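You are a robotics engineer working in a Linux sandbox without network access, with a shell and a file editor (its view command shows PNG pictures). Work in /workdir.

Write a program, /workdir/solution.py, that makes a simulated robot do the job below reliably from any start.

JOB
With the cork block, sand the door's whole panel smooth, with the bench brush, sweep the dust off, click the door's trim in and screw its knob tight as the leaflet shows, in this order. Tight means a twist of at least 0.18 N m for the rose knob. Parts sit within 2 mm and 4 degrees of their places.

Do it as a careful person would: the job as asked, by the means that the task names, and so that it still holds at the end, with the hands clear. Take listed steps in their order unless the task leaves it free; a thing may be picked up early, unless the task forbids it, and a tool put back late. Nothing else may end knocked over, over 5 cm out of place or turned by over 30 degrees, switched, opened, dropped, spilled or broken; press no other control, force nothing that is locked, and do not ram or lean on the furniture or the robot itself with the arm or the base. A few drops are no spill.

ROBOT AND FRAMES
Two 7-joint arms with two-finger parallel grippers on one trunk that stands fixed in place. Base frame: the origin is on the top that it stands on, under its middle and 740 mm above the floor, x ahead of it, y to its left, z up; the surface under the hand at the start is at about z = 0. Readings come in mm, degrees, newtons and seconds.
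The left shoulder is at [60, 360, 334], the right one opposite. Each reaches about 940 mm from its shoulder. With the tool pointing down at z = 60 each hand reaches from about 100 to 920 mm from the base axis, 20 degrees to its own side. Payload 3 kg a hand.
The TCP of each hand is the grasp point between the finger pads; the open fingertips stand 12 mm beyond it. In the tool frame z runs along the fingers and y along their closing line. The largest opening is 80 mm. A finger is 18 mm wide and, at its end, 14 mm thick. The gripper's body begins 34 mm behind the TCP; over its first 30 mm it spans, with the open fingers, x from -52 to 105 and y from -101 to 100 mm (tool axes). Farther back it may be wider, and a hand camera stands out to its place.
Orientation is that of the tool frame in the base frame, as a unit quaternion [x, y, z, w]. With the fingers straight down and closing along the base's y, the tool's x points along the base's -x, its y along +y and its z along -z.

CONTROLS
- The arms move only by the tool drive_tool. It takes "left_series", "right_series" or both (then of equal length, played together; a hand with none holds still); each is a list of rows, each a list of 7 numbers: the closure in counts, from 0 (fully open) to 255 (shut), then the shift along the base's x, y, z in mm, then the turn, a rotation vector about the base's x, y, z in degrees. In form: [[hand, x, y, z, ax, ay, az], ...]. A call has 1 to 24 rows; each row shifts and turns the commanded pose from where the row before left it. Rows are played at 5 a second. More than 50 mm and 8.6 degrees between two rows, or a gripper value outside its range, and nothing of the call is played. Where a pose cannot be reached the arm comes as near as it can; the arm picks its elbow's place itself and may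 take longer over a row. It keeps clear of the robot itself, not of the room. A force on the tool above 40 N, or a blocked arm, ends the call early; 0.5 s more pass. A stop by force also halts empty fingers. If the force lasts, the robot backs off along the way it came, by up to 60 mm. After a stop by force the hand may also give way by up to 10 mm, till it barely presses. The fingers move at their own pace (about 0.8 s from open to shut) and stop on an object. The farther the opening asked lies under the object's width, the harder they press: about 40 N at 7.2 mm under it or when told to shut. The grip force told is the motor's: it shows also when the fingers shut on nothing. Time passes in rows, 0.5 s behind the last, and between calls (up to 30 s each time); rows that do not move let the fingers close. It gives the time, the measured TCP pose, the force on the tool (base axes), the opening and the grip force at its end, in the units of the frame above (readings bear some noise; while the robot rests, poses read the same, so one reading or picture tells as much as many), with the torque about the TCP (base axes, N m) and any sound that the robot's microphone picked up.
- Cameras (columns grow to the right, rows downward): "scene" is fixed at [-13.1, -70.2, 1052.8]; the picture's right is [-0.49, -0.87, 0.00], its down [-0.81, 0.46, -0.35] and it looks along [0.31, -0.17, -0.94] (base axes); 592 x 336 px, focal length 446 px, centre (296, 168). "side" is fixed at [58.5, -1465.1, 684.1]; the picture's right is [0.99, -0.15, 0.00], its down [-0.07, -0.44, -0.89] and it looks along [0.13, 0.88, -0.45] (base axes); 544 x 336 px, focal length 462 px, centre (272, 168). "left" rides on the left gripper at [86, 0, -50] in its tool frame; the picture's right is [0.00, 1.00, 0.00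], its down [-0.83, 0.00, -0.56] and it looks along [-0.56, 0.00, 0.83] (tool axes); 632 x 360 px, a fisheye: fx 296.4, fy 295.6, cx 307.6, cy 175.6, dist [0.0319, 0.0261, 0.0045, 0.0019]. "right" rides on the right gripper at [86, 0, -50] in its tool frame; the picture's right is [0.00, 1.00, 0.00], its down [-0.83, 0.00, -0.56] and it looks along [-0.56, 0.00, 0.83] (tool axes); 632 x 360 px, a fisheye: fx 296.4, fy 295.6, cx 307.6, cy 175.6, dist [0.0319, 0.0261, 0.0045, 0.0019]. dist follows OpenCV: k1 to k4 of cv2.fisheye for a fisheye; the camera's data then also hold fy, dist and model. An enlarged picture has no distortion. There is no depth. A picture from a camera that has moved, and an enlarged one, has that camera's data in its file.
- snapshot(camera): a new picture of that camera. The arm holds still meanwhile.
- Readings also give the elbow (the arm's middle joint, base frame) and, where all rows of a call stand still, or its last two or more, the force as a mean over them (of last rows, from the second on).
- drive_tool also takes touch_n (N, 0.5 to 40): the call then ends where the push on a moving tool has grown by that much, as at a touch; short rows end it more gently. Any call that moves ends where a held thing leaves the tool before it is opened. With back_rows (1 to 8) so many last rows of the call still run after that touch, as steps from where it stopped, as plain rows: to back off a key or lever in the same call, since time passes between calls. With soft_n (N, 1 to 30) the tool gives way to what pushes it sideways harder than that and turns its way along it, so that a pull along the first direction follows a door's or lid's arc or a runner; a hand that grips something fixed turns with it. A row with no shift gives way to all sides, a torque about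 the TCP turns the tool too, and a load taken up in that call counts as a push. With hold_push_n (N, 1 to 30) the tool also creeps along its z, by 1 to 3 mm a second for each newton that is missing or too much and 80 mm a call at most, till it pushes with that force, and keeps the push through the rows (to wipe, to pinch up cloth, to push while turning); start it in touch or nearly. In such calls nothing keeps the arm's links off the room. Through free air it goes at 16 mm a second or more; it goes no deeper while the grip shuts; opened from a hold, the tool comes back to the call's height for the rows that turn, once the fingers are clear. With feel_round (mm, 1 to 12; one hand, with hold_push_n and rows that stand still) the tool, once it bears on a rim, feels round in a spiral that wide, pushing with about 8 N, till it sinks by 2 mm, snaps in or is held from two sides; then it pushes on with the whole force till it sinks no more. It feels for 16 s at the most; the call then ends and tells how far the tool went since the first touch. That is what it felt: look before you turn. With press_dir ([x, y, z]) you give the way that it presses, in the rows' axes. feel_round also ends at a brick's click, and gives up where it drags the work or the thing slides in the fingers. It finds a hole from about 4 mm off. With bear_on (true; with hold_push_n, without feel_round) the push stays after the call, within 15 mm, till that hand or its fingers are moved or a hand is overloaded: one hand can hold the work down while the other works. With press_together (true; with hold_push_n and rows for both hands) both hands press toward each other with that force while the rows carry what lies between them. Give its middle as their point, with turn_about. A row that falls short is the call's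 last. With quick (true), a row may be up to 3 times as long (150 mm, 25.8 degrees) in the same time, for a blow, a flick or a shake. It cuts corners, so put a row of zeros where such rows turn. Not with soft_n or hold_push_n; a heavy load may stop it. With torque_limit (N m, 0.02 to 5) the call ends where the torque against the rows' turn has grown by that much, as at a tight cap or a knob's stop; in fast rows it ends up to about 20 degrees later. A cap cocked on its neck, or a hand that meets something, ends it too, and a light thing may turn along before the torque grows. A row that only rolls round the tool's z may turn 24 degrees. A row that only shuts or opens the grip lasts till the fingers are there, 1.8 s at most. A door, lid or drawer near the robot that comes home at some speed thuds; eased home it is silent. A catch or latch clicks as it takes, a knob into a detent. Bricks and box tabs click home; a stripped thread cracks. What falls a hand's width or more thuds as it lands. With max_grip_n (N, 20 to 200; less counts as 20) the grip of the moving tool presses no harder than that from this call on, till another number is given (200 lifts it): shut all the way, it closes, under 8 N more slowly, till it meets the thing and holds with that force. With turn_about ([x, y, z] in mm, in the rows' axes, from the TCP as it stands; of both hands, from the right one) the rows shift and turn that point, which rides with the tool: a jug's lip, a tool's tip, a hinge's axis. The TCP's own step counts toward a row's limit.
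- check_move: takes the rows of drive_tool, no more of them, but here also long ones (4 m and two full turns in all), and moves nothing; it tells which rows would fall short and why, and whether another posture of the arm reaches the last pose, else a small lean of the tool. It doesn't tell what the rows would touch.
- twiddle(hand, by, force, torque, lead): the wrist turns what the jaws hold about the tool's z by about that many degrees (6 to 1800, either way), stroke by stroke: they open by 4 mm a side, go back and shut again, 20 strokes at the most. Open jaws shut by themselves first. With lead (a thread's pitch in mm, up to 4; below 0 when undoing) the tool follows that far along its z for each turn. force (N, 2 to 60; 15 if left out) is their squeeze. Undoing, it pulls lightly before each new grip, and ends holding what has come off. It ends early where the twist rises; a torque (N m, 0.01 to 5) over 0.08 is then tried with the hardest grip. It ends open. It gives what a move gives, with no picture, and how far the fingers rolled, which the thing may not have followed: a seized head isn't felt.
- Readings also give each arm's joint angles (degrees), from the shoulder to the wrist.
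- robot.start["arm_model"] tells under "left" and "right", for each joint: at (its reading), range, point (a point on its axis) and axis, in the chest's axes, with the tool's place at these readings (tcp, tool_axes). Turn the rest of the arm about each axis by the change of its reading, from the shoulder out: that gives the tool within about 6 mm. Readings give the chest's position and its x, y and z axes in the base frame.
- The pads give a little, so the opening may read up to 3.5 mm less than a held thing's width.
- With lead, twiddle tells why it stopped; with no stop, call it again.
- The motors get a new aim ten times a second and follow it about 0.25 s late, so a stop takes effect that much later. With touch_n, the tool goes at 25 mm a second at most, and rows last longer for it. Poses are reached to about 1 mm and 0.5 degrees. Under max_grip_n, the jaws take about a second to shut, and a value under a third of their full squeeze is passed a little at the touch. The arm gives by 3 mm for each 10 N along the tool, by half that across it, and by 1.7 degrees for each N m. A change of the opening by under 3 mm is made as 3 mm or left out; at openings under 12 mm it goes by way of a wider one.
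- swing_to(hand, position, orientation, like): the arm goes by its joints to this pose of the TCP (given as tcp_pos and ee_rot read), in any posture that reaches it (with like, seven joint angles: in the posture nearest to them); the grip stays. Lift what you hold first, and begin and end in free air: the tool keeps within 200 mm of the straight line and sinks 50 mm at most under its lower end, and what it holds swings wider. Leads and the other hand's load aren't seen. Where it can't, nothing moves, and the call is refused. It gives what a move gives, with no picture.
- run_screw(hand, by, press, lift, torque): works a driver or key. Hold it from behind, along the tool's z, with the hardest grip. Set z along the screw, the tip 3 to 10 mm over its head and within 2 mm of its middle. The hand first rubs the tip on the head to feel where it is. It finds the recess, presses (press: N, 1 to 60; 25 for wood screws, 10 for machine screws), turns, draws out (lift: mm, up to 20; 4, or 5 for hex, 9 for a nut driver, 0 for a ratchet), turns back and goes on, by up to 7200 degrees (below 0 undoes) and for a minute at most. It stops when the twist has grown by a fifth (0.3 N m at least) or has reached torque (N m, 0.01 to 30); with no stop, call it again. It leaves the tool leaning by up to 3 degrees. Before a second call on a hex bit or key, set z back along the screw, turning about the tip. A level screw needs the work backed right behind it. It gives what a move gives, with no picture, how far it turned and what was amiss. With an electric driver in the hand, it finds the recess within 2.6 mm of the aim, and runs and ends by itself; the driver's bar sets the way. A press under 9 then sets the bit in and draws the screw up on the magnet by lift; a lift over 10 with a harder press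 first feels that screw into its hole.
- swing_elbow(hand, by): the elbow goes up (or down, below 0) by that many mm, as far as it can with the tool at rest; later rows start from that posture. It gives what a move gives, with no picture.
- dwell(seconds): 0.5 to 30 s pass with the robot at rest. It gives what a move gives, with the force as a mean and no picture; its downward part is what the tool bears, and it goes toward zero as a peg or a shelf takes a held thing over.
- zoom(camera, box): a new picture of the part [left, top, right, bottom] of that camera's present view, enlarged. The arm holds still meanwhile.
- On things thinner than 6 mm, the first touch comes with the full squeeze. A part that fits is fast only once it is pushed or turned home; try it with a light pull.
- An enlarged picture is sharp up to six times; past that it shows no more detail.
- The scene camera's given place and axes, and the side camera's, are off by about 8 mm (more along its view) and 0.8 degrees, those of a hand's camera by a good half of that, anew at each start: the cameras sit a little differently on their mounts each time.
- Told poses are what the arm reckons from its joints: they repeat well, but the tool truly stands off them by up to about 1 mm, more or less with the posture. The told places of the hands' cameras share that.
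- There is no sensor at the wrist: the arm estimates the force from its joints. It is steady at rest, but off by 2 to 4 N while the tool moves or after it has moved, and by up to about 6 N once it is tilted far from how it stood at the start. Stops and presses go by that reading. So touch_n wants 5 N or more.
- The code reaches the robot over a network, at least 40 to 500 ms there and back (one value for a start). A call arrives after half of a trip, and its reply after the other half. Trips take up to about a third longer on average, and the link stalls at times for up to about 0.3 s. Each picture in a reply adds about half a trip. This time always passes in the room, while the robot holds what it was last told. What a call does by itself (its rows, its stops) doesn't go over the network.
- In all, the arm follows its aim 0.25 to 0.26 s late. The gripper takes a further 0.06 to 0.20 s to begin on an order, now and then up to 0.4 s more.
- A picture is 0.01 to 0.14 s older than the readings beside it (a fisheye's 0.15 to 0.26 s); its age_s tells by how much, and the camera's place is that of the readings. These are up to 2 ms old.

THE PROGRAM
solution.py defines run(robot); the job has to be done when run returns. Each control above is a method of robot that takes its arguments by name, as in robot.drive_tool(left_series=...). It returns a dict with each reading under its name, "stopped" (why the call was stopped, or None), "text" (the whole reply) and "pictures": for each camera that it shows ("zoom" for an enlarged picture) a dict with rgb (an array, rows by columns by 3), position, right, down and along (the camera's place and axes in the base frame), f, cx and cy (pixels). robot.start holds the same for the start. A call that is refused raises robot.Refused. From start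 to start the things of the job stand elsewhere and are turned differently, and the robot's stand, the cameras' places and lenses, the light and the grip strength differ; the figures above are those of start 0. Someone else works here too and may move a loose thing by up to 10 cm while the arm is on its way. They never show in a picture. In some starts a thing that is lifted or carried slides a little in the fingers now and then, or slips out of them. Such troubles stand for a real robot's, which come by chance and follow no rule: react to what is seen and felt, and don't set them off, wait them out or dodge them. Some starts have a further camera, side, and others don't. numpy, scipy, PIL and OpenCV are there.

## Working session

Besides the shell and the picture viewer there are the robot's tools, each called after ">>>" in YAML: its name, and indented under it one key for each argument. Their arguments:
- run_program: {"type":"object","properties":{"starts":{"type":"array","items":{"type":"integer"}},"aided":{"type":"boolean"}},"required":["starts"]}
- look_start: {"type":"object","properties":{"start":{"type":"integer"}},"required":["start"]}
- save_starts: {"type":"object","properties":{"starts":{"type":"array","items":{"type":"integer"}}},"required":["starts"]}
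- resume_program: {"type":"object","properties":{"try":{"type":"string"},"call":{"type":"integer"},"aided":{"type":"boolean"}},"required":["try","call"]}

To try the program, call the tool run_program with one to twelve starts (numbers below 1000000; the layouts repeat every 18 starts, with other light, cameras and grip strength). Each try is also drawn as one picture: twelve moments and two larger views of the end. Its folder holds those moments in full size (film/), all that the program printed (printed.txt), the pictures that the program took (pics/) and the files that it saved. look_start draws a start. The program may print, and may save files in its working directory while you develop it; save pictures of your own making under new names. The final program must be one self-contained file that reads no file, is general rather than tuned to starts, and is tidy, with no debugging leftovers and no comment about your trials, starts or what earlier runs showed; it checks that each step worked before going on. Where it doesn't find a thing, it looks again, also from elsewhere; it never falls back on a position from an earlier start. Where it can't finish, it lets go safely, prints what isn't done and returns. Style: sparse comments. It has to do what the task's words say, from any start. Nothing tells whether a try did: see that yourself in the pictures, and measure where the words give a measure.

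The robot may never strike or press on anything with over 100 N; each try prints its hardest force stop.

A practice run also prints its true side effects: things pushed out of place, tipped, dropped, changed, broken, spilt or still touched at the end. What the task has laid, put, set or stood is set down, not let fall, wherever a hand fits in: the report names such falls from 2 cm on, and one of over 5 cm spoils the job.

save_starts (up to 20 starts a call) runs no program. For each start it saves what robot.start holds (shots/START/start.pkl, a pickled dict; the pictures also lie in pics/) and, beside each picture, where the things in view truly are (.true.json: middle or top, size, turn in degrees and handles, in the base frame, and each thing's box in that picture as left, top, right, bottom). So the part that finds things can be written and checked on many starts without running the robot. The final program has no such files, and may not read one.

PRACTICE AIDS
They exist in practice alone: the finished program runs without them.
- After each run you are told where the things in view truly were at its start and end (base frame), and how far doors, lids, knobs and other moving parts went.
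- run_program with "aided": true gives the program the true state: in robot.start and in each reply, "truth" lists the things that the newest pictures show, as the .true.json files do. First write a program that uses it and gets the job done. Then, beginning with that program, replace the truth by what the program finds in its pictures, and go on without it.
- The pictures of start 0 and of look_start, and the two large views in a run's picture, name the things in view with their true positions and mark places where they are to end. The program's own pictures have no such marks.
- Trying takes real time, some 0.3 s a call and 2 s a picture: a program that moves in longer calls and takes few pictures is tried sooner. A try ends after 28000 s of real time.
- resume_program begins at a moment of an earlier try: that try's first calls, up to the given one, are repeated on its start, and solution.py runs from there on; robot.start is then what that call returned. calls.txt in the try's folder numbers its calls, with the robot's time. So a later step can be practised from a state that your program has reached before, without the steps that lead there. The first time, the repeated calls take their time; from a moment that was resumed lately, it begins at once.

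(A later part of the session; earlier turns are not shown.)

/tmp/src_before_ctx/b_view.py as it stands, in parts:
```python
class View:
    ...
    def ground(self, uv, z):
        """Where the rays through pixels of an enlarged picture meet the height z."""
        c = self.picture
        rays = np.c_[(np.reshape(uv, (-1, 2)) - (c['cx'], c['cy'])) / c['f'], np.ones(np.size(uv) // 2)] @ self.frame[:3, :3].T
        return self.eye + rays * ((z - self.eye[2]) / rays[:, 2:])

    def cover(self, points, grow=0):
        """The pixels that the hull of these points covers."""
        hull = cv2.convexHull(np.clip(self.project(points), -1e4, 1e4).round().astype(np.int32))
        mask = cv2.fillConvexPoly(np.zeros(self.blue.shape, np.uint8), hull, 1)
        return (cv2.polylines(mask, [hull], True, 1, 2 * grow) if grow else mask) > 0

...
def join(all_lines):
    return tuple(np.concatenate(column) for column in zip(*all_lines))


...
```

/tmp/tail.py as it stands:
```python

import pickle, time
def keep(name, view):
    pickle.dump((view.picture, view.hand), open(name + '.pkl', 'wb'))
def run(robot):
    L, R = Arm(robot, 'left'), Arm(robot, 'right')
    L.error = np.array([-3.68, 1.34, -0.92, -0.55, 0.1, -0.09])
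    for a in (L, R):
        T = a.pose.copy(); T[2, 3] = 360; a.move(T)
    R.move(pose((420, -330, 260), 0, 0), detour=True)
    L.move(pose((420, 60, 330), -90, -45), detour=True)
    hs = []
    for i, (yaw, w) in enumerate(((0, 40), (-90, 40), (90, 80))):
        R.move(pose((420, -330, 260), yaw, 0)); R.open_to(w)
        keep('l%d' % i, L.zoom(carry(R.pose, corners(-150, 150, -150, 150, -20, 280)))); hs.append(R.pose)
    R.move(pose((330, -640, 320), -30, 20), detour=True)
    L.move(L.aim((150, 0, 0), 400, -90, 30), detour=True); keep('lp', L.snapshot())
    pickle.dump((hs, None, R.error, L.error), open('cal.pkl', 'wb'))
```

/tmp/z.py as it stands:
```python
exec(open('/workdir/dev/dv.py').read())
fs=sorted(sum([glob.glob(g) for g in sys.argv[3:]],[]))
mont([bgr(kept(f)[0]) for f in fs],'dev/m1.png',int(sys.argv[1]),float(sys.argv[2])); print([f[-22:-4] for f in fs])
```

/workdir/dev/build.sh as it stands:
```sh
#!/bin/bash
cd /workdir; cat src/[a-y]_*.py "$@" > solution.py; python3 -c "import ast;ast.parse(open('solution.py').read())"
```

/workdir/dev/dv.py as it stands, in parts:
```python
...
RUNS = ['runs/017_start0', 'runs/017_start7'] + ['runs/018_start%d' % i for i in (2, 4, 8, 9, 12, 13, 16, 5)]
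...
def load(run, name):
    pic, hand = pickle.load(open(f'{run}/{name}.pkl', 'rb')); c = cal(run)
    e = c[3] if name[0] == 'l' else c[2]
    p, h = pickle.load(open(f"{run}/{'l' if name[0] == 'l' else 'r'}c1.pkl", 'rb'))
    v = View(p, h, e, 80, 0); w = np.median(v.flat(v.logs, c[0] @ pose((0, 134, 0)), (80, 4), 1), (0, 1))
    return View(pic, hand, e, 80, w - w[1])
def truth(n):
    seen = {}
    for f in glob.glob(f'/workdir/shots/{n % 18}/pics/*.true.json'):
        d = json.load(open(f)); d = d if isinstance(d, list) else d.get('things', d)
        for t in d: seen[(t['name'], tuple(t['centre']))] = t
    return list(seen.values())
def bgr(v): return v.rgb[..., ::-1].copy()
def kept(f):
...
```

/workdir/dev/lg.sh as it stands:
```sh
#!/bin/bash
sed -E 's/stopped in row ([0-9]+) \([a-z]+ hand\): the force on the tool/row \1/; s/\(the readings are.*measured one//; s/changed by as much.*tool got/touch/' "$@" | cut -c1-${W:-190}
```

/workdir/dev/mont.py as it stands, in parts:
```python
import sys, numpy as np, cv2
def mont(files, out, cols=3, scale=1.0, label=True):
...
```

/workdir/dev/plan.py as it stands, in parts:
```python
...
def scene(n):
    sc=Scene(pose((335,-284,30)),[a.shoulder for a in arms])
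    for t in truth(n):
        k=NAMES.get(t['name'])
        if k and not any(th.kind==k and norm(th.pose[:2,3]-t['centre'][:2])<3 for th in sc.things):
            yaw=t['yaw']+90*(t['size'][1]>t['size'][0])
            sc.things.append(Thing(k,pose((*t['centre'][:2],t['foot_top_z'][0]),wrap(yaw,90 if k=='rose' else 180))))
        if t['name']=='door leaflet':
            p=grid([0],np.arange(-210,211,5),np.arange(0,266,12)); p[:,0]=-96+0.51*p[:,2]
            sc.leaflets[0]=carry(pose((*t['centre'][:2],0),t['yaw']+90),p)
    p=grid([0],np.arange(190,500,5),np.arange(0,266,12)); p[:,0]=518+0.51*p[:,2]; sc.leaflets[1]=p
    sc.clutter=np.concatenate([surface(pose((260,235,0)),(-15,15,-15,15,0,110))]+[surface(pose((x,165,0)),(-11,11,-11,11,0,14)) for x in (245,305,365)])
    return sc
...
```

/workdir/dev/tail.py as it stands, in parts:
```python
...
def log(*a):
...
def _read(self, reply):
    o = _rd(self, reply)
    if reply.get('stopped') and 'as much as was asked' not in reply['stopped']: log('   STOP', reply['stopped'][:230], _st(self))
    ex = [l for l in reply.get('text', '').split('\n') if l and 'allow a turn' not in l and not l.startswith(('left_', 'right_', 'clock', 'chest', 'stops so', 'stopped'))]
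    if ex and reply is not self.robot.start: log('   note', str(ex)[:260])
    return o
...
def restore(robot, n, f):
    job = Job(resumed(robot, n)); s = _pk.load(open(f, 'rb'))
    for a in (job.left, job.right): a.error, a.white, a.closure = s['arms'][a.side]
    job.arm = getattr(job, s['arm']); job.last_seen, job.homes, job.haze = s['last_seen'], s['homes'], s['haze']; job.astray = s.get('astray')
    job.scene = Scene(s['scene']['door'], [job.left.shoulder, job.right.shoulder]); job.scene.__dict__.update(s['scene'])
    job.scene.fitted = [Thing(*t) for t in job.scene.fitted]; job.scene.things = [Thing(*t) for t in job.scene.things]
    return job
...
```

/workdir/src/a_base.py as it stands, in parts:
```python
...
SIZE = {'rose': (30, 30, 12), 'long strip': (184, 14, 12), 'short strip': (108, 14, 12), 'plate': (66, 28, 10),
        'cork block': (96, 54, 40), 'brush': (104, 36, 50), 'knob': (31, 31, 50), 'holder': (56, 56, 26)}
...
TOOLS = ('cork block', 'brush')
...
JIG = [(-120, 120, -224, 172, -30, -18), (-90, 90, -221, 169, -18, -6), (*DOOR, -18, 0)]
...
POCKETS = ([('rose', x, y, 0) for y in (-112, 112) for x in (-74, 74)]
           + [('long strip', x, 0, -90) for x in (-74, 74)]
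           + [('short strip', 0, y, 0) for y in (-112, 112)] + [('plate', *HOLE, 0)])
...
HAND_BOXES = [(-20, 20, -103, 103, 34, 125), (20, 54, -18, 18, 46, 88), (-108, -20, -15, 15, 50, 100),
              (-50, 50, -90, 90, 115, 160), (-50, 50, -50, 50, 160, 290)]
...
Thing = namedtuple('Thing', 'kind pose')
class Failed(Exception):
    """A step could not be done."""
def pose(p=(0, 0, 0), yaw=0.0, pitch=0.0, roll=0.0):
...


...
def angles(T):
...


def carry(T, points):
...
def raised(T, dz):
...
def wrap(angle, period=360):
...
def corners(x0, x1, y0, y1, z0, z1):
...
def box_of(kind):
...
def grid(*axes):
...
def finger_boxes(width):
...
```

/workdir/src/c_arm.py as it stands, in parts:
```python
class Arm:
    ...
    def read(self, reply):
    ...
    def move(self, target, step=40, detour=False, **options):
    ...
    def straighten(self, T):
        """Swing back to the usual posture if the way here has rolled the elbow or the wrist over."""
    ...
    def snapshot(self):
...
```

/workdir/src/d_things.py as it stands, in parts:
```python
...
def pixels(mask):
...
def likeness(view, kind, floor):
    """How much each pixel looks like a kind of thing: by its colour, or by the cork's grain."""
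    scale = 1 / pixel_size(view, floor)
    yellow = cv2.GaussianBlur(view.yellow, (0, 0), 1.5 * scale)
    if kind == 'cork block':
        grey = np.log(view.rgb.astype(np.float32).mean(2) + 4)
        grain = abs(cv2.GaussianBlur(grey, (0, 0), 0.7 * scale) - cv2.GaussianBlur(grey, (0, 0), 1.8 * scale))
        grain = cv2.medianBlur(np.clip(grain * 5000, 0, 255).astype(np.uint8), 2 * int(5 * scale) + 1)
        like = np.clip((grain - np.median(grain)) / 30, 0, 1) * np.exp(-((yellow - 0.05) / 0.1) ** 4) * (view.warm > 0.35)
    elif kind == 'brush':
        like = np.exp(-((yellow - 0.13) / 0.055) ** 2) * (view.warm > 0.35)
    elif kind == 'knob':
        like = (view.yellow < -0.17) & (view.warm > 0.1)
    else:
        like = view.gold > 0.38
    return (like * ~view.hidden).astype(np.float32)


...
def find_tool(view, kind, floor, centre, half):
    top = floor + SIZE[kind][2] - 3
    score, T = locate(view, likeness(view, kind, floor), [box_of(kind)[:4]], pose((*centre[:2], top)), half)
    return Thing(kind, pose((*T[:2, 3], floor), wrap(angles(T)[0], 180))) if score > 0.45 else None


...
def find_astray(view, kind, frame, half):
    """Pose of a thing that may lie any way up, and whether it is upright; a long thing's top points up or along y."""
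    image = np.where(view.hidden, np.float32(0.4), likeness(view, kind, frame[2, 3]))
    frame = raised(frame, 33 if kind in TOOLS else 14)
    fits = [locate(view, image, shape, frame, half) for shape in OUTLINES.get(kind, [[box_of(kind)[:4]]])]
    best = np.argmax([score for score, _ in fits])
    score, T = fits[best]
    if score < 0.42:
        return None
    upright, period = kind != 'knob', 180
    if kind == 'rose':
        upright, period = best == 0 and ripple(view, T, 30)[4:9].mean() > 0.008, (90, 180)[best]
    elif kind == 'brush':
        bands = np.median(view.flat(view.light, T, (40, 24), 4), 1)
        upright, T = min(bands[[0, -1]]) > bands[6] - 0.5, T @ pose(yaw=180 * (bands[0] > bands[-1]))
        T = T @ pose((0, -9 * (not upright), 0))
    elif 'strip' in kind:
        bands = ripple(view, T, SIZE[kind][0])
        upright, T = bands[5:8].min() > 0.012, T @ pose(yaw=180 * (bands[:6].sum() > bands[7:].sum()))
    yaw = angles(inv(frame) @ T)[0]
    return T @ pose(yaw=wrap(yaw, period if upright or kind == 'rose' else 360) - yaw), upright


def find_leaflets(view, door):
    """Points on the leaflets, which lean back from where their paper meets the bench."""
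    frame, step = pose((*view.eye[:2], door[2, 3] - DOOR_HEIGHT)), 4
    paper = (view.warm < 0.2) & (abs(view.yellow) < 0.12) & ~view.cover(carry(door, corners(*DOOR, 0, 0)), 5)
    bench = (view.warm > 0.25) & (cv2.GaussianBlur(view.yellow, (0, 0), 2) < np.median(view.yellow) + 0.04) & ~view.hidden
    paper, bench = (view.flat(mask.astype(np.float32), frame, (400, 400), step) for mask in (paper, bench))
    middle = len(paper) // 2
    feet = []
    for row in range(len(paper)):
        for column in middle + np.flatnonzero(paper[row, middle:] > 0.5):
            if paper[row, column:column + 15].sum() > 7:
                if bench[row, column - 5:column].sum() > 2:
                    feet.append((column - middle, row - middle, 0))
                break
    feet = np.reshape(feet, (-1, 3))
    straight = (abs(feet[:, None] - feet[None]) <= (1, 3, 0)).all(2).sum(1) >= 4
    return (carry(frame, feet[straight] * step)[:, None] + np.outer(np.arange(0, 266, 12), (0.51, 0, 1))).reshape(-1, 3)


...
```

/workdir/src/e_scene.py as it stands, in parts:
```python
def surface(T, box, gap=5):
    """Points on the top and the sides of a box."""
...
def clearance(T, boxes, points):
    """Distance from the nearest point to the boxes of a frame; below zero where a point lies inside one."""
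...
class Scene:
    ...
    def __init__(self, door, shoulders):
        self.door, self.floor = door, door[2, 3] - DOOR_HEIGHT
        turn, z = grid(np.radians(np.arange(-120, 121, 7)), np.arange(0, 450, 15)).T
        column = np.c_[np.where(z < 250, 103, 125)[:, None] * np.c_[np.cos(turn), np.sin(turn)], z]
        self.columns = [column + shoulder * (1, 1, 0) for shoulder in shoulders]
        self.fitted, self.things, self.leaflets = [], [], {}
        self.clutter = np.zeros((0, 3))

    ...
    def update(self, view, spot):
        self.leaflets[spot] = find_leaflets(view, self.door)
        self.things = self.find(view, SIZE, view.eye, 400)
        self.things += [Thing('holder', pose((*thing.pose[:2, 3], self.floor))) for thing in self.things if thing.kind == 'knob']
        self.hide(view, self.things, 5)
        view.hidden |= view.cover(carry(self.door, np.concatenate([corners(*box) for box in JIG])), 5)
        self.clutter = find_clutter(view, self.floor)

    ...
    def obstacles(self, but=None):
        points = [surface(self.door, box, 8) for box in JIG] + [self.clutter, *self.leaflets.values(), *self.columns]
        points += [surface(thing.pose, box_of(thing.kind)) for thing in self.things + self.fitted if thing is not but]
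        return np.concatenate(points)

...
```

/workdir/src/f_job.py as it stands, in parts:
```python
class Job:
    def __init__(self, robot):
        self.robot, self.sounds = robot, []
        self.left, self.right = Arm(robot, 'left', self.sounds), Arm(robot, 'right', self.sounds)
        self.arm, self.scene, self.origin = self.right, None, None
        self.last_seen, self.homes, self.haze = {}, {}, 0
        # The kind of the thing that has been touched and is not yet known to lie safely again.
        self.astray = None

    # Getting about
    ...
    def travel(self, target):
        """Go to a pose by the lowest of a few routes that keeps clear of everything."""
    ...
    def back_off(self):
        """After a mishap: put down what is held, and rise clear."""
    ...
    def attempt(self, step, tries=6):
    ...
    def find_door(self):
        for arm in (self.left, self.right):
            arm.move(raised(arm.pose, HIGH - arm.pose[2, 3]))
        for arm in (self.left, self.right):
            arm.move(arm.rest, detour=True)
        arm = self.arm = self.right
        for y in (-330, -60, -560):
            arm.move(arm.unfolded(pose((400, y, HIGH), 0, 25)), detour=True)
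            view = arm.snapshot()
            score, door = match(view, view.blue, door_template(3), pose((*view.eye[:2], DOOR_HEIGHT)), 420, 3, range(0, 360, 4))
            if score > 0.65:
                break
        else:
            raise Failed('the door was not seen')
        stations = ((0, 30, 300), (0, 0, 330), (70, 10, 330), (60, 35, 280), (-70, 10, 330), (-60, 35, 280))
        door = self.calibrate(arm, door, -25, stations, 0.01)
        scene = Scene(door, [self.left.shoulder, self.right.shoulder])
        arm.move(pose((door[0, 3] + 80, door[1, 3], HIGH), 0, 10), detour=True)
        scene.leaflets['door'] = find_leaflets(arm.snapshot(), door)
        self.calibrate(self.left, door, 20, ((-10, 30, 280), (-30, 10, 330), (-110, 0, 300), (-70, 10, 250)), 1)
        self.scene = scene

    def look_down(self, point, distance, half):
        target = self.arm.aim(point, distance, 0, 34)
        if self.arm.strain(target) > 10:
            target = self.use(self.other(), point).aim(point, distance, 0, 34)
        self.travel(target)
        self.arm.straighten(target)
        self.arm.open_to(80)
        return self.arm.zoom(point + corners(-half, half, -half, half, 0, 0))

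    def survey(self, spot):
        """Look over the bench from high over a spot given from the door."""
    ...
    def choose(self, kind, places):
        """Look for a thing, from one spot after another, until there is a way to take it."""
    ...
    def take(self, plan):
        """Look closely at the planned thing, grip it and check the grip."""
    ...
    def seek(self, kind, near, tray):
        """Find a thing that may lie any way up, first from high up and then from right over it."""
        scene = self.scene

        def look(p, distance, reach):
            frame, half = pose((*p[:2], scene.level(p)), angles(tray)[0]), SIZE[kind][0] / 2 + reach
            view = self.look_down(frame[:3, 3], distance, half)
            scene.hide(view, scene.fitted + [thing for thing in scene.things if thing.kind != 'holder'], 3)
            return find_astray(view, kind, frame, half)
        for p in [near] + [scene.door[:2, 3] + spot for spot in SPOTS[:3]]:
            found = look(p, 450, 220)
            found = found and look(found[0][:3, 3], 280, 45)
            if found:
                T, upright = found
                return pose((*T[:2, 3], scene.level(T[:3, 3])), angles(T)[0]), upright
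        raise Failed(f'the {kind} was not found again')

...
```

```bash
cd /workdir; python3 - <<'EOF'
f='src/d_things.py'; s=open(f).read()
s=s.replace("""        grey = np.log(view.rgb.astype(np.float32).mean(2) + 4)
""","""        grey = view.rgb.astype(np.float32).mean(2) / np.median(view.rgb.mean(2))
""").replace("if score > 0.45 else None","if score > 0.5 else None")
open(f,'w').write(s)
EOF
cat > /tmp/b4.py <<'EOF'
exec(open('/workdir/dev/dv.py').read())
_l=locate; sc_=[]
def locate(*a):
    r=_l(*a); sc_.append('%.2f'%r[0]); return r
for n in (12,13,5): print(n,[t['centre'] for t in truth(n) if 'cork' in t['name']][:1])
for run in ['026_start22','026_start27','027_start21','027_start35']:
    n=int(run.split('start')[1])
    for f,k,nm in zip(sorted(glob.glob('runs/%s/*take.pkl'%run))[:2],TOOLS,('cork','brush')):
        v,ex=kept(f); t=[t for t in truth(n) if nm in t['name']][0]; sc_.clear()
        th=find_tool(v,k,0,t['centre'],100); print(run,k,sc_,(th.pose[:2,3]-t['centre'][:2]).round(1),'%.1f'%wrap(angles(th.pose)[0]-t['yaw'],90))
mont([bgr(load('runs/018_start%d'%n,'rs')) for n in (12,13,5)],'dev/m1.png',3,0.6)
EOF
python3 /tmp/b4.py
```

```text
12 [[173.0, -580.0, 20.0]]
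13 [[242.0, -591.0, 20.0]]
5 [[189.0, -558.0, 20.0]]
026_start22 cork block ['0.72'] [ 0.3 -2.4] -1.0
026_start22 brush ['0.88'] [0. 0.] 0.0
026_start27 cork block ['0.77'] [ 0. -0.] 0.0
026_start27 brush ['0.80'] [-0.3 -1.3] 0.0
027_start21 cork block ['0.75'] [ 1.4 -1.8] 2.0
027_start21 brush ['0.74'] [-1.  -0.3] 0.0
027_start35 cork block ['0.73'] [ 2. -2.] -1.0
027_start35 brush ['0.83'] [-1.  -1.2] 0.0
```

View /workdir/dev/m1.png

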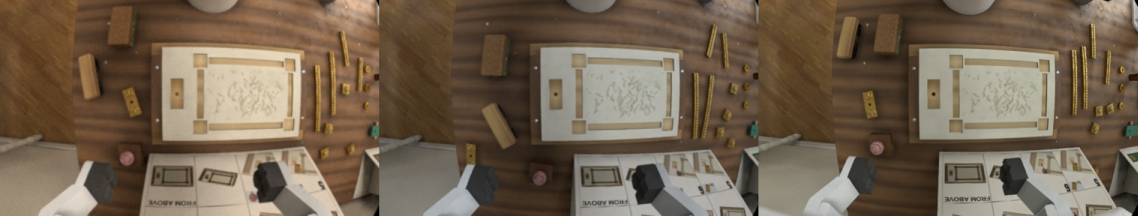

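```bash
cd /workdir; cat > /tmp/b5.py <<'EOF'
exec(open('/workdir/dev/dv.py').read())
for run in RUNS:
    if not glob.glob(run+'/tz.pkl'): continue
    n=int(run.split('start')[1]); v=load(run,'tz'); out=[]
    for k,nm in zip(TOOLS,('cork','brush')):
        c=[t for t in truth(n) if nm in t['name']][0]['centre']; z=SIZE[k][2]-3
        im=likeness(v,k,0); sh=[box_of(k)[:4]]
        st=locate(v,im,sh,pose((c[0],c[1],z)),90)[0]
        im[v.cover(carry(pose(c),corners(-60,60,-60,60,0,20)))]=0
        out.append('%s %.2f/%.2f'%(nm,st,locate(v,im,sh,pose((*v.eye[:2],z)),400)[0]))
    print(run,v.eye.round(),round(v.picture['f']),*out)
EOF
python3 /tmp/b5.py
```

```text
runs/017_start0 [ 338. -598.  389.] 454 cork 0.78/0.37 brush 0.75/0.44
runs/017_start7 [ 342. -601.  394.] 458 cork 0.76/0.40 brush 0.73/0.45
runs/018_start2 [ 339. -599.  395.] 463 cork 0.80/0.40 brush 0.80/0.46
runs/018_start4 [ 342. -601.  406.] 476 cork 0.72/0.44 brush 0.76/0.53
runs/018_start8 [ 346. -602.  401.] 468 cork 0.76/0.41 brush 0.75/0.51
runs/018_start9 [ 344. -605.  400.] 465 cork 0.78/0.39 brush 0.76/0.46
runs/018_start12 [ 342. -601.  390.] 454 cork 0.71/0.40 brush 0.76/0.46
runs/018_start13 [ 340. -600.  392.] 455 cork 0.73/0.38 brush 0.82/0.49
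runs/018_start16 [ 338. -596.  399.] 463 cork 0.78/0.39 brush 0.80/0.45
runs/018_start5 [ 340. -597.  404.] 472 cork 0.74/0.42 brush 0.72/0.51
```

```bash
cd /workdir; sed -i 's/if score > 0.5 else None/if score > 0.56 else None/' src/d_things.py
cat > dev/drop.py <<'EOF'

NAME = {'rose': 'corner rose', 'long strip': 'long beading', 'short strip': 'short beading', 'plate': 'backplate', 'cork block': 'cork', 'brush': 'brush', 'knob': 'rose knob'}
def true_near(job, kind, p):
    ts = [t for t in job.arm.robot.snapshot(camera=job.arm.side).get('truth', []) if NAME[kind] in t['name']]
    t = ts and min(ts, key=lambda t: norm(np.subtract(t['centre'][:2], p[:2])))
    return t and (t['centre'], t['yaw'], t['tilt'])
_sk = Job.seek
def _seek(self, kind, *a):
    r = _sk(self, kind, *a); log('     truth', true_near(self, kind, r[0][:3, 3])); return r
Job.seek = _seek
_lc = locate
def locate(view, image, shape, T, half):
    r = _lc(view, image, shape, T, half)
    import sys
    if sys._getframe(1).f_code.co_name != 'find_tool': log('     score %.2f' % r[0], r[1][:2, 3].round())
    return r
def drop(job, kind, where, yaw=None, roll=0, pitch=0, v=(0, -25)):
    log('#### drop', kind, where, roll, pitch)
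    places = [pose(where, y) for y in (range(0, 360, 30) if yaw is None else (yaw, yaw + 180))]
    plan = job.choose(kind, places); job.take(plan)
    arm = job.arm
    job.travel(pose((-2 * v[0], -2 * v[1], 0)) @ plan.place @ arm.load.hand)
    if roll or pitch:
        T = arm.pose.copy(); T[:3, :3] = (pose(yaw=angles(T)[0]) @ pose(pitch=angles(T)[1] + pitch, roll=roll))[:3, :3]; arm.move(T)
    c = int(255 * (1 - min(arm.width + 25, 80) / 80)); arm.load = None; arm.closure = c
    arm.read(arm.robot.drive_tool(**{arm.side + '_series': [[255, *v, 0, 0, 0, 0], [255, *v, 0, 0, 0, 0], [c, *v, 0, 0, 0, 0], [c, *v, 0, 0, 0, 0]]}))
    if roll or pitch: arm.move(raised(arm.pose, 40)); arm.move(pose(arm.pose[:3, 3], angles(arm.pose)[0], 20))
    job.back_off()
EOF
cat > dev/exp7.py <<'EOF'

def run(robot):
    job = restore(robot, 21, '/workdir/runs/027_start21/state_033.pkl')
    drop(job, 'short strip', (330, -250, 75), 0, roll=55)
    log(job.attempt(partial(job.fit, POCKETS[6]), 2))
    drop(job, 'rose', (420, -125, 60), 0, pitch=25)
    log(job.attempt(partial(job.fit, POCKETS[0]), 2))
EOF
dev/build.sh dev/tail.py dev/drop.py dev/exp7.py
```

```text
(no output)
```

>>> resume_program:
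  try: "027_start21"
  call: 33
  aided: true

```text
start 21: the program ran to its end; ended at 391 s after 181 calls; force stops 0; side effects: none; picture: runs/033_start21/film.png
truly, at the start (base frame, mm): cork block middle [208.0, -550.0, 20.0], turned -24.0 degrees; rough door paint middle [335.0, -284.0, 31.0], turned -90.0 degrees; bench brush middle [245.0, -667.0, 25.0], turned 16.0 degrees; door dust middle [335.0, -284.0, 31.0], turned -90.0 degrees; leaf backplate middle [365.0, -677.0, 6.0], turned -83.0 degrees; corner rose middle [391.0, 91.0, 10.0], turned -95.0 degrees; corner rose middle [383.0, 40.0, 10.0], turned -104.0 degrees; corner rose middle [527.0, -6.0, 10.0], turned -82.0 degrees; corner rose middle [439.0, 38.0, 10.0], turned -60.0 degrees; long beading strip middle [325.0, -73.0, 8.0], turned 2.0 degrees; long beading strip middle [377.0, -12.0, 8.0], turned -3.0 degrees; short beading strip middle [210.0, -5.0, 8.0], turned -112.0 degrees; short beading strip middle [294.0, 79.0, 8.0], turned -56.0 degrees; rose knob middle [514.0, -568.0, 33.0], turned -92.0 degrees; door leaflet middle [575.0, -255.0, 133.0], turned -87.0 degrees; knob holder middle [514.0, -568.0, 13.0], turned -92.0 degrees
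truly, at the end (base frame, mm): cork block middle [208.0, -550.0, 20.0], turned -24.0 degrees; rough door paint middle [335.0, -284.0, 31.0], turned -90.0 degrees; bench brush middle [245.0, -667.0, 25.0], turned 16.0 degrees; door dust middle [335.0, -284.0, 31.0], turned -90.0 degrees; leaf backplate middle [365.0, -677.0, 6.0], turned -83.0 degrees; corner rose middle [391.0, 91.0, 10.0], turned -95.0 degrees; corner rose middle [261.0, -396.0, 35.0], turned -180.0 degrees; corner rose middle [527.0, -6.0, 10.0], turned -82.0 degrees; corner rose middle [422.0, -93.0, 10.0], turned 95.0 degrees; long beading strip middle [325.0, -72.0, 8.0], turned 3.0 degrees; long beading strip middle [377.0, -12.0, 8.0], turned -3.0 degrees; short beading strip middle [210.0, -5.0, 8.0], turned -112.0 degrees; short beading strip middle [335.0, -396.0, 33.0], turned 90.0 degrees; rose knob middle [514.0, -568.0, 33.0], turned -92.0 degrees; knob holder middle [514.0, -568.0, 13.0], turned -92.0 degrees; door leaflet middle [575.0, -255.0, 133.0], turned -87.0 degrees
Trouble: stopped in row 9 (right hand): the arm was blocked; the commanded pose is now the measured one
```

```bash
cd /workdir; W=200 dev/lg.sh runs/033_start21/log.txt; python3 /tmp/z.py 5 0.42 'runs/033_start21/*look.pkl'
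```

```text
#### drop short strip (330, -250, 75) 55 0
    swing l t62 p[339.8 620.1 360. ] a[30.  19.8 -0.2] F[-1 -1  2] w80.1 q[-52 -18  10 131  -1  86 -13]
    swing r t63 p[ 374.8 -576.2  359.2] a[-21.9  20.   -0.1] F[1 0 1] w80.1 q[-46 -18  12 131  -1  86 -13]
    swing r t75 p[441.9  36.8 390.7] a[ 0.1 34.1  0. ] F[-1 -1 -1] w80.1 q[ 20  17  21  89  16 102  41]
plan short strip right cost 1 at [294.  80.  -0.] 34 grip [ 0.  0. 18.] [ 0. 20.] 32 to [ 330. -250.] 0
  took, close-up shift [ 1.  -0.5  0. ] r t91 p[294.9  79.4  42.8] a[34.2 19.7 -0.2] F[ 1  0 -1] w13.0 q[ 35  32  24 123  -7  46  29]
== call 28 t104 retrieve short strip
     score 0.94 [ 331. -247.]
     score 0.92 [ 332. -246.]
  seek short strip [ 331.7 -245.8   30. ] -10 not upright
     truth ([331.0, -246.0, 37.0], -99.0, 90)
  picked up [ 0.  0. 17.] [ 0. 10.] dz 0.1 r t126 p[ 331.5 -246.2   72.1] a[-10.    9.8   0.3] F[ 3  0 -1] w15.2 q[ -2   0  26 169  16  20  18]
  set down r t137 p[ 359.5 -283.6  107.8] a[90.1 10.1  0.1] F[ 1  0 -1] w32.1 q[ -3  -9  20 170 -18  22 -57]
     score 0.93 [ 361. -284.]
     score 0.93 [ 362. -284.]
  seek short strip [ 361.7 -283.7   30. ] 90 not upright
     truth ([360.0, -284.0, 37.0], -180.0, 90)
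  picked up [35.  0. 16.] [0. 0.] dz 0.5 r t164 p[ 361.5 -248.4   71. ] a[90.2  0.  -0.2] F[2 0 0] w15.4 q[  3   3  16 169  -6   8 -66]
    swing l t175 p[415.6 220.  359.9] a[-34.5  20.    0. ] F[1 1 2] w44.0 q[ 13 -18   9 131  -2  86 -12]
  set down l t205 p[ 361.6 -248.6  107.4] a[-90.3  -0.4   0.1] F[ 1  0 -1] w44.0 q[ 38  44  30  96 -28  48 -11]
    swing r t217 p[ 429.7 -265.7  360.2] a[27.1 19.8  0. ] F[ 0 -1  1] w39.2 q[  7 -18   8 131  -2  86 -12]
     score 0.96 [ 362. -283.]
     score 0.96 [ 363. -283.]
  seek short strip [ 362.7 -282.7   30. ] 90 upright
     truth ([363.0, -283.0, 38.0], 180.0, 0)
== call 87 t225 (('short strip', 0, -112, 0),)
plan short strip right cost 8 at [ 362. -283.   30.] 90 grip [ 0.  0. 18.] [ 0. 20.] 32 to [ 335. -396.] -0
  took, close-up shift [ 0.   0.6 -0. ] r t248 p[ 361.6 -282.6   72.8] a[89.4 20.  -0.1] F[ 1 -1  0] w13.0 q[ 11   2   6 164 -46  28 -30]
    sight part [-0.35  0.18  0.69] [ 0.15  0.41 -0.03] mouth [0.29 0.28 0.2 ] [-0.   -0.01  0.01]
    settle miss [-0.27  0.12  0.22] [-0.14 -0.04  0.05] z 50.6
    sink True 3.1 r t270 p[ 334.8 -395.6   44.5] a[-0.3 19.6  0.1] F[ 4 -1  1] w13.0 q[ -1   8  -5 164  -3  28  -3]
    press 10  r t277 p[ 331.5 -395.6   56.7] a[-0.5 19.3  0. ] F[ 0 -1  8] w0.0 q[ -1   4  -5 165  -3  30  -3] 
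    press 15  r t279 p[ 331.7 -395.7   56.5] a[-0.5 19.4 -0.4] F[ 1  0 14] w0.0 q[ -1   4  -5 165  -4  30  -2] 
   heard snap t280
   note ['heard: snap']
    press 20  r t280 p[ 331.5 -395.7   55.4] a[-0.5 19.6 -0.4] F[-4 -3 21] w0.0 q[ -1   5  -6 165  -4  30  -2] snap
   SHORT [ 332. -396.   90.] [-1. 20. -0.] r t282 p[ 330.9 -395.2   85.1] a[-0.5 19.7 -0.4] F[ 0  0 -1] w0.0 q[ -1  -2  -6 166  -5  36  -2]
True
#### drop rose (420, -125, 60) 0 25
plan rose left cost 8 at [438.  40.  -0.] 30 grip [ 0.  0. 17.] [-90.  10.] 40 to [ 420. -125.] 0
    swing l t296 p[351.4 113.  359.6] a[-53.3  20.    0. ] F[ 0  0 -1] w44.0 q[ 30 -18  11 131  -1  86 -13]
  took, close-up shift [ 0.5 -2.9  0. ] l t310 p[438.7  36.2  42.8] a[-60.1  10.1  -0.2] F[ 1  1 -1] w29.0 q[ 31  27   9 129 -13  34  -9]
== call 143 t322 retrieve rose
    swing l t333 p[339.6 620.  359.6] a[29.9 20.1  0. ] F[0 0 0] w64.0 q[-53 -18  11 131  -1  86 -13]
    swing r t335 p[ 399.8 -186.8  360.3] a[39.8 20.  -0.1] F[0 2 1] w79.6 q[ 18 -18  10 131  -1  86 -12]
     score 0.95 [519. -17.]
     score 0.78 [ 425. -102.]
   STOP stopped in row 9 (right hand): the arm was blocked; the commanded pose is now the measured one r t343 p[537.2 -36.1 391.6] a[ 0.1 34.3  0.3] F[4 1 3] w79.6 q[ 19  25  12  75  13 110  32]
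   note ['the right wrist leant on something, up to 162 N', 'hardest press of base, trunk or arm so far: 32 N']
TROUBLE Failed('stopped in row 9 (right hand): the arm was blocked; the commanded pose is now the measured one') r t343 p[537.2 -36.1 391.6] a[ 0.1 34.3  0.3] F[4 1 3] w79.6 q[ 19  25  12  75  13 110 
   note ['hardest press of base, trunk or arm so far: 32 N']
   note ['hardest press of base, trunk or arm so far: 32 N']
== call 153 t345 (('rose', -74, -112, 0),)
   note ['hardest press of base, trunk or arm so far: 32 N']
   note ['hardest press of base, trunk or arm so far: 32 N']
plan rose right cost 14 at [383.  42.  -0.] -15 grip [ 0.  0. 19.] [90. 28.] 48 to [ 261. -396.] -90
   note ['hardest press of base, trunk or arm so far: 32 N']
   note ['hardest press of base, trunk or arm so far: 32 N']
   note ['hardest press of base, trunk or arm so far: 32 N']
   note ['hardest press of base, trunk or arm so far: 32 N']
   note ['hardest press of base, trunk or arm so far: 32 N']
   note ['hardest press of base, trunk or arm so far: 32 N']
   note ['hardest press of base, trunk or arm so far: 32 N']
   note ['hardest press of base, trunk or arm so far: 32 N']
   note ['hardest press of base, trunk or arm so far: 32 N']
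   note ['hardest press of base, trunk or arm so far: 32 N']
  took, close-up shift [ 0.1 -1.6  0. ] r t368 p[383.1  40.3  43.6] a[76.  28.5  0.1] F[ 0  0 -3] w29.0 q[ 34  38  21 111 -26  63  -4]
   note ['hardest press of base, trunk or arm so far: 32 N']
    sight part [-0.21  0.06 -1.68] [-0.05 -0.01 -0.14] mouth [-0.09  0.52 -0.06] [ 0.12 -0.   -0.  ]
   note ['hardest press of base, trunk or arm so far: 32 N']
   note ['hardest press of base, trunk or arm so far: 32 N']
   note ['hardest press of base, trunk or arm so far: 32 N']
    settle miss [-0.19  0.18  0.34] [ 0.11  0.1  -0.03] z 53.9
   note ['hardest press of base, trunk or arm so far: 32 N']
    sink True 3.2 r t381 p[ 261.6 -395.7   47.7] a[-0.  27.8 -0.1] F[2 0 2] w29.0 q[ -5   3  -3 171  -7  34  -2]
   note ['hardest press of base, trunk or arm so far: 32 N']
   note ['hardest press of base, trunk or arm so far: 32 N']
   note ['hardest press of base, trunk or arm so far: 32 N']
   note ['hardest press of base, trunk or arm so far: 32 N']
   note ['hardest press of base, trunk or arm so far: 32 N']
   note ['hardest press of base, trunk or arm so far: 32 N']
    press 10  r t388 p[ 259.4 -396.    61.1] a[-0.  27.8 -0.1] F[-1  1  9] w0.0 q[ -5  -1  -3 172  -7  37  -2] 
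   heard snap t390
   note ['heard: snap', 'hardest press of base, trunk or arm so far: 32 N']
    press 15  r t390 p[ 260.1 -396.3   60. ] a[-0.  27.8 -0.1] F[-1  0 12] w0.0 q[ -5   0  -3 171  -7  37  -2] snap
   note ['hardest press of base, trunk or arm so far: 32 N']
True
['3_start21/004_look', '3_start21/005_look', '3_start21/006_look', '3_start21/007_look', '3_start21/008_look', '3_start21/009_look', '3_start21/015_look']
```

View /workdir/dev/m1.png

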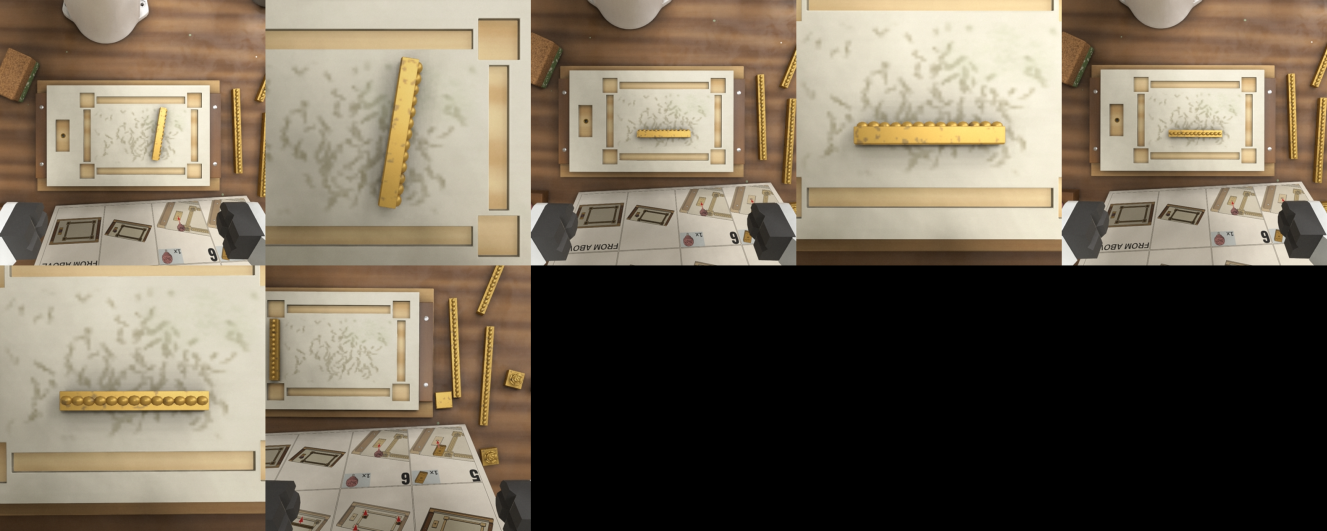

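```bash
cd /workdir; cat > /tmp/b6.py <<'EOF'
exec(open('/workdir/dev/dv.py').read())
for run in ['026_start22','026_start27','027_start21','027_start35']:
    fs=sorted(glob.glob('runs/%s/*survey.pkl'%run))
    for f in (fs[0],fs[4]):
        v,ex=kept(f); p=find_leaflets(v,ex[2]); p=p[p[:,2]<1]
        print(f[5:-11],v.eye.round(),' '.join('%d:%d'%(q[1],q[0]) for q in p[::7]))
xs=[(t['centre'][0],t['name'],n,t['centre'][1]) for n in range(18) for t in truth(n) if 'leaflet' not in t['name']]
print(sorted(set(xs))[-12:])
EOF
python3 /tmp/b6.py
```

```text
026_start22/011 [ 398. -590.  483.] -770:526 -742:526 -714:726 -686:726 -658:726 -630:726 -602:726 -574:726 -546:726 -518:726 -490:726 -462:726 -434:726 -402:506 -374:506 -346:506 -318:506 -290:506 -262:506 -234:506
026_start22/023 [398.  40. 483.] -339:505 -311:505 -283:505 -255:505 -227:505 -199:505 -171:505 -143:509 -115:509 -87:509 -51:509 -23:505 192:521 220:517 248:521 276:521 304:517
026_start27/011 [ 396. -592.  478.] -768:523 -740:523 -712:727 -676:723 -648:723 -620:723 -592:723 -564:723 -536:723 -508:723 -480:723 -432:475 -404:475 -376:479 -348:483 -320:487 -292:487 -264:491 -236:495
026_start27/021 [396.  37. 478.] -334:487 -306:487 -278:491 -250:495 -222:499 -194:499 -166:503 -138:507 -110:507 -70:511 -42:515 -14:723 217:519 245:519 273:519 301:519
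027_start21/011 [ 400. -592.  480.] -768:528 -740:524 -704:724 -676:724 -648:724 -620:728 -592:728 -564:728 -536:724 -508:724 -480:724 -452:488 -424:488 -396:488 -368:488 -340:484 -312:484 -284:480 -256:480 -228:480
027_start21/021 [401.  37. 480.] -334:484 -306:480 -278:480 -250:480 -218:476 -186:476 -158:476 -118:472 -86:468 -58:468 -22:724 205:520 233:520 261:520 289:520 317:520
027_start35/011 [ 399. -588.  482.] -768:527 -740:527 -704:727 -676:727 -648:727 -620:727 -592:727 -564:727 -536:727 -508:723 -480:727 -452:727 -408:519 -380:519 -352:515 -324:515 -296:515 -268:515 -240:511
027_start35/021 [399.  41. 482.] -339:515 -311:515 -283:515 -255:515 -227:511 -199:511 -171:511 -143:511 -115:511 -79:511 -51:507 -23:507 80:727 112:727 204:519 232:519 260:519 288:519
[(544.0, 'corner rose', 15, -6.0), (544.0, 'corner rose', 16, 38.0), (546.0, 'rose knob', 17, -531.0), (554.0, 'corner rose', 16, 107.0), (554.0, 'corner rose', 17, 30.0), (555.0, 'knob holder', 14, -563.0), (555.0, 'rose knob', 14, -563.0), (561.0, 'leaf backplate', 9, -619.0), (562.0, 'corner rose', 0, 47.0), (569.0, 'knob holder', 4, -544.0), (569.0, 'rose knob', 4, -544.0), (581.0, 'corner rose', 5, 73.0)]
```

View /workdir/start0/pics/000_side.png

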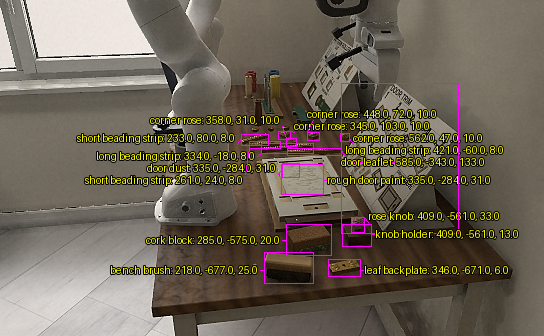

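```bash
cd /workdir; python3 - <<'EOF'
def sub(f, a, b):
    s = open(f).read(); assert a in s, (f, a); open(f, 'w').write(s.replace(a, b))
f='src/d_things.py'
sub(f,'''def find_leaflets(view, door):
    """Points on the leaflets, which lean back from where their paper meets the bench."""''','''def find_feet(view, door):
    """Points where the leaflets, or the wall behind them, meet the bench."""''')
sub(f,'''    return (carry(frame, feet[straight] * step)[:, None] + np.outer(np.arange(0, 266, 12), (0.51, 0, 1))).reshape(-1, 3)
''','''    return carry(frame, feet[straight] * step)
''')
sub(f,'''    image = np.where(view.hidden, np.float32(0.4), likeness(view, kind, frame[2, 3]))
''','''    distance = norm(view.ground(pixels(view.blue >= 0), frame[2, 3]) - frame[:3, 3], axis=1).reshape(view.blue.shape)
    image = np.float32(np.where(view.hidden, 0.4, likeness(view, kind, frame[2, 3])) * np.clip(1.1 - distance / 600, 0, 1))
''')
f='src/e_scene.py'
sub(f,'self.fitted, self.things, self.leaflets = [], [], {}','self.fitted, self.things, self.feet = [], [], {}')
sub(f,'self.leaflets[spot] = find_leaflets(view, self.door)','self.feet[spot] = find_feet(view, self.door)')
sub(f,'''        points = [surface(self.door, box, 8) for box in JIG] + [self.clutter, *self.leaflets.values(), *self.columns]
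''','''        feet = np.concatenate(list(self.feet.values()))
        leaflets = (feet[:, None] + np.outer(np.arange(0, 266, 12), (0.51, 0, 1))).reshape(-1, 3)
        back = feet[:, 0].max(initial=feet[:, 0].min(initial=self.door[0, 3] + 200) + 200)
        wall = grid([back], np.arange(-900, 600, 20), np.arange(0, 700, 20))
        points = [surface(self.door, box, 8) for box in JIG] + [self.clutter, leaflets, wall, *self.columns]
''')
f='src/f_job.py'
sub(f,"scene.leaflets['door'] = find_leaflets(","scene.feet['door'] = find_feet(")
sub(f,'''        self.travel(target)
        self.arm.straighten(target)
''','''        obstacles = self.scene.obstacles()
        for _ in range(20):
            if clearance(target, HAND_BOXES + finger_boxes(80), obstacles) < 5:
                target = pose((-10, 0, 0)) @ target
        self.travel(target)
        self.arm.straighten(target)
''')
sub(f,'''            self.astray = None
            T, upright''','''            T, upright''')
sub(f,'''        raise Failed(f'the {kind} was not found again')''','''        self.astray = None
        raise Failed(f'the {kind} was not found again')''')
f='dev/plan.py'
sub(f,"sc.leaflets[0]=carry(pose((*t['centre'][:2],0),t['yaw']+90),p)","sc.feet[0]=carry(pose((*t['centre'][:2],0),t['yaw']+90),p[p[:,2]<1])")
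sub(f,"sc.leaflets[1]=p","sc.feet[1]=np.r_[p[p[:,2]<1],[(726,-600,0)]]")
f='dev/tail.py'
sub(f,"    job.scene.fitted = [Thing(*t) for t in job.scene.fitted];","    if 'leaflets' in s['scene']: job.scene.feet = {k: p[p[:, 2] < 1] for k, p in job.scene.__dict__.pop('leaflets').items()}\n    job.scene.fitted = [Thing(*t) for t in job.scene.fitted];")
sub(f,"'stops so', 'stopped')","'stops so', 'stopped', 'hardest press', 'heard')")
EOF
python3 dev/plan.py; python3 - <<'EOF'
exec(open('/workdir/dev/dv.py').read())
v,ex=kept('/workdir/runs/033_start21/015_look.pkl'); s=pickle.load(open('/workdir/runs/033_start21/state_143.pkl','rb'))
print([(k,p[:,0].max()) for k,p in s['scene']['leaflets'].items()])
for k,T in s['scene']['things']+s['scene']['fitted']: v.hidden|=v.cover(carry(T,corners(*box_of(k))),3)
print(find_astray(v,'rose',pose((420,-170,30),90),235))
EOF
```

```text
0 coR 2/20 brR 2/20 roR 6/28 roR 1/20 roR 2/20 roR 4/20 loL 8/10 loL 10/0 shR 4/20 shR 2/20 plR 2/20 knR 2/20 1.8
1 coR 6/20 brR 2/20 roR 6/28 roR 3/20 roL 5/20 roL 4/28 loL 3/0 loL 5/10 shR 5/20 shR 2/20 plR 4/20 knR 2/20 1.9
2 coR 4/10 brR 2/20 roR 7/28 roR 2/20 roR 1/20 roR 2/20 loL 6/0 loL 7/10 shR 5/20 shR 3/20 plR 11/10 knR 2/20 2.0
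3 coR 16/28 brR 2/20 roR 15/28* roR 4/10 roR 3/20 ro NONE loL 6/0 loL 5/10 shR 4/20 shR 3/20 plR 2/20 knR 2/20 2.6
4 coR 36/10 brR 2/20 roR 7/28 roR 1/20 roR 4/28 roR 4/10 loL 7/0 loL 11/0 shR 5/20 shR 3/10 plR 2/20 knR 2/10 2.2
5 coR 27/20 brR 2/20 roR 7/28 roR 3/20 roR 2/20 roL 6/0 loL 6/0 loL 4/10 shR 5/20 shR 3/20 plR 2/20 knR 2/20 1.8
6 coR 7/10 brR 1/20 roR 7/28 roR 1/10 roR 1/20 roR 3/20 loL 7/0 loL 20/10 shR 6/20 shR 3/20 plR 2/10 knR 2/20 2.0
7 coR 1/20 brR 2/20 roR 6/28 roR 2/20 roR 1/20 roR 2/10 loL 12/0 loL 15/10 shR 5/20 shR 3/20 plR 4/20 knR 2/20 2.1
8 coR 8/20 brR 2/20 roR 6/28 roR 2/20 roR 2/20 roR 4/10 loL 6/0 loL 9/0 shR 5/20 shR 3/20 plR 6/10 knR 3/10 2.3
9 coR 2/20 brR 26/28 roR 7/28 roR 2/20 roR 2/20 roR 4/28 loL 7/0 loL 4/10 shR 5/20 shR 2/20 plR 1/20 knR 2/20 2.0
10 coR 4/10 brR 2/20 roR 6/28 roR 2/10 roR 2/20 roR 2/20 loL 7/10 loL 3/10 shR 5/20 shR 3/20 plR 2/20 knR 2/20 1.7
11 coR 11/20 brR 2/20 roR 6/28 roR 2/20 roR 2/20 roR 3/10 loL 6/0 loL 3/10 shR 5/20 shR 3/20 plR 4/20 knR 2/20 1.6
12 coR 5/28 brR 2/20 roR 9/28 roR 1/20 roR 3/28 roR 9/20 loL 7/0 loL 3/10 shR 5/20 shR 9/28 plR 4/10 knR 10/20* 2.6
13 coR 2/20 brR 2/20 roR 7/28 roR 2/20 roR 1/20 roR 3/10 loL 6/0 loL 3/10 shR 5/20 shR 3/20 plR 1/20 knR 3/10 1.7
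14 coR 3/28 brR 1/20 roR 7/28 roR 2/20 roR 2/20 roR 13/10 loL 7/0 loL 13/10 shR 5/20 shR 3/20 plR 2/20 knR 2/20 1.9
15 coR 1/20 brR 2/20 roR 6/28 roR 1/20 roR 2/20 roR 7/28 loL 7/0 loL 9/10 shR 5/20 shR 3/20 plR 4/20 knR 2/20 2.1
16 coR 7/20 brR 2/20 roR 8/28 roR 2/20 roR 2/20 roR 4/0 loL 6/0 loL 11/10 shR 5/20 shR 3/20 plR 9/28 knR 3/20 2.2
17 coR 11/20 brR 2/20 roR 14/28* roR 1/20 roL 5/20 roR 24/28 loL 7/0 loL 5/10 shR 5/20 shR 4/20 plR 4/20 knR 2/10 1.9
[('door', np.float64(626.5212337645711)), ((65, -310), np.float64(861.6920677008528)), ((65, 320), np.float64(858.4739510859642)), ((65, 0), np.float64(773.690072239545))]
(array([[ -0.09,  -1.  ,   0.  , 422.  ],
       [  1.  ,  -0.09,   0.  , -98.09],
       [  0.  ,   0.  ,   1.  ,  44.  ],
       [  0.  ,   0.  ,   0.  ,   1.  ]]), np.False_)
```

```bash
cd /workdir; cat > dev/exp7.py <<'EOF'

def run(robot):
    job = restore(robot, 21, '/workdir/runs/033_start21/state_143.pkl')
    log(job.attempt(partial(job.fit, POCKETS[0]), 2))
    log(job.attempt(partial(job.fit, POCKETS[-1]), 2))
    drop(job, 'knob', (420, -560, 60), v=(-15, 15))
    log(job.attempt(job.set_knob, 3))
    log(true_near(job, 'knob', (335, -447)))
EOF
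dev/build.sh dev/tail.py dev/drop.py dev/exp7.py
```

```text
(no output)
```

>>> resume_program:
  try: "033_start21"
  call: 143
  aided: true

```text
start 21: the program ran to its end; ended at 1151 s after 522 calls; force stops 8, the hardest at 41 N; side effects: none; picture: runs/034_start21/film.png
truly, at the start (base frame, mm): cork block middle [208.0, -550.0, 20.0], turned -24.0 degrees; rough door paint middle [335.0, -284.0, 31.0], turned -90.0 degrees; bench brush middle [245.0, -667.0, 25.0], turned 16.0 degrees; door dust middle [335.0, -284.0, 31.0], turned -90.0 degrees; leaf backplate middle [365.0, -677.0, 6.0], turned -83.0 degrees; corner rose middle [391.0, 91.0, 10.0], turned -95.0 degrees; corner rose middle [383.0, 40.0, 10.0], turned -104.0 degrees; corner rose middle [527.0, -6.0, 10.0], turned -82.0 degrees; corner rose middle [439.0, 38.0, 10.0], turned -60.0 degrees; long beading strip middle [325.0, -73.0, 8.0], turned 2.0 degrees; long beading strip middle [377.0, -12.0, 8.0], turned -3.0 degrees; short beading strip middle [210.0, -5.0, 8.0], turned -112.0 degrees; short beading strip middle [294.0, 79.0, 8.0], turned -56.0 degrees; rose knob middle [514.0, -568.0, 33.0], turned -92.0 degrees; door leaflet middle [575.0, -255.0, 133.0], turned -87.0 degrees; knob holder middle [514.0, -568.0, 13.0], turned -92.0 degrees
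truly, at the end (base frame, mm): cork block middle [208.0, -550.0, 20.0], turned -24.0 degrees; rough door paint middle [335.0, -284.0, 31.0], turned -90.0 degrees; bench brush middle [245.0, -666.0, 25.0], turned 15.0 degrees; door dust middle [335.0, -284.0, 31.0], turned -90.0 degrees; leaf backplate middle [365.0, -677.0, 6.0], turned -83.0 degrees; corner rose middle [391.0, 91.0, 10.0], turned -95.0 degrees; corner rose middle [383.0, 40.0, 10.0], turned -104.0 degrees; corner rose middle [527.0, -6.0, 10.0], turned -82.0 degrees; corner rose middle [439.0, 38.0, 10.0], turned -60.0 degrees; long beading strip middle [325.0, -73.0, 8.0], turned 2.0 degrees; long beading strip middle [377.0, -12.0, 8.0], turned -3.0 degrees; short beading strip middle [210.0, -5.0, 8.0], turned -112.0 degrees; short beading strip middle [443.0, -273.0, 38.0], turned 122.0 degrees; rose knob middle [307.0, -267.0, 42.0], turned -45.0 degrees; door leaflet middle [575.0, -255.0, 133.0], turned -87.0 degrees; foam roller middle [388.0, 590.0, 50.0], turned 7.0 degrees
Trouble: the fingers did not close on the rose
Trouble: stopped in row 12 (left hand): the force on the tool passed its limit at 40 N (the readings are from after the stop); the commanded pose is now the measured one
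Trouble: stopped in row 10 (left hand): the force on the tool passed its limit at 41 N (the readings are from after the stop); the commanded pose is now the measured one
Trouble: stopped in row 3 (left hand): the force on the tool passed its limit at 40 N (the readings are from after the stop); the commanded pose is now the measured one
Trouble: the knob could not be set upright
Trouble: the knob could not be set upright
Trouble: the fingers did not close on the knob
```

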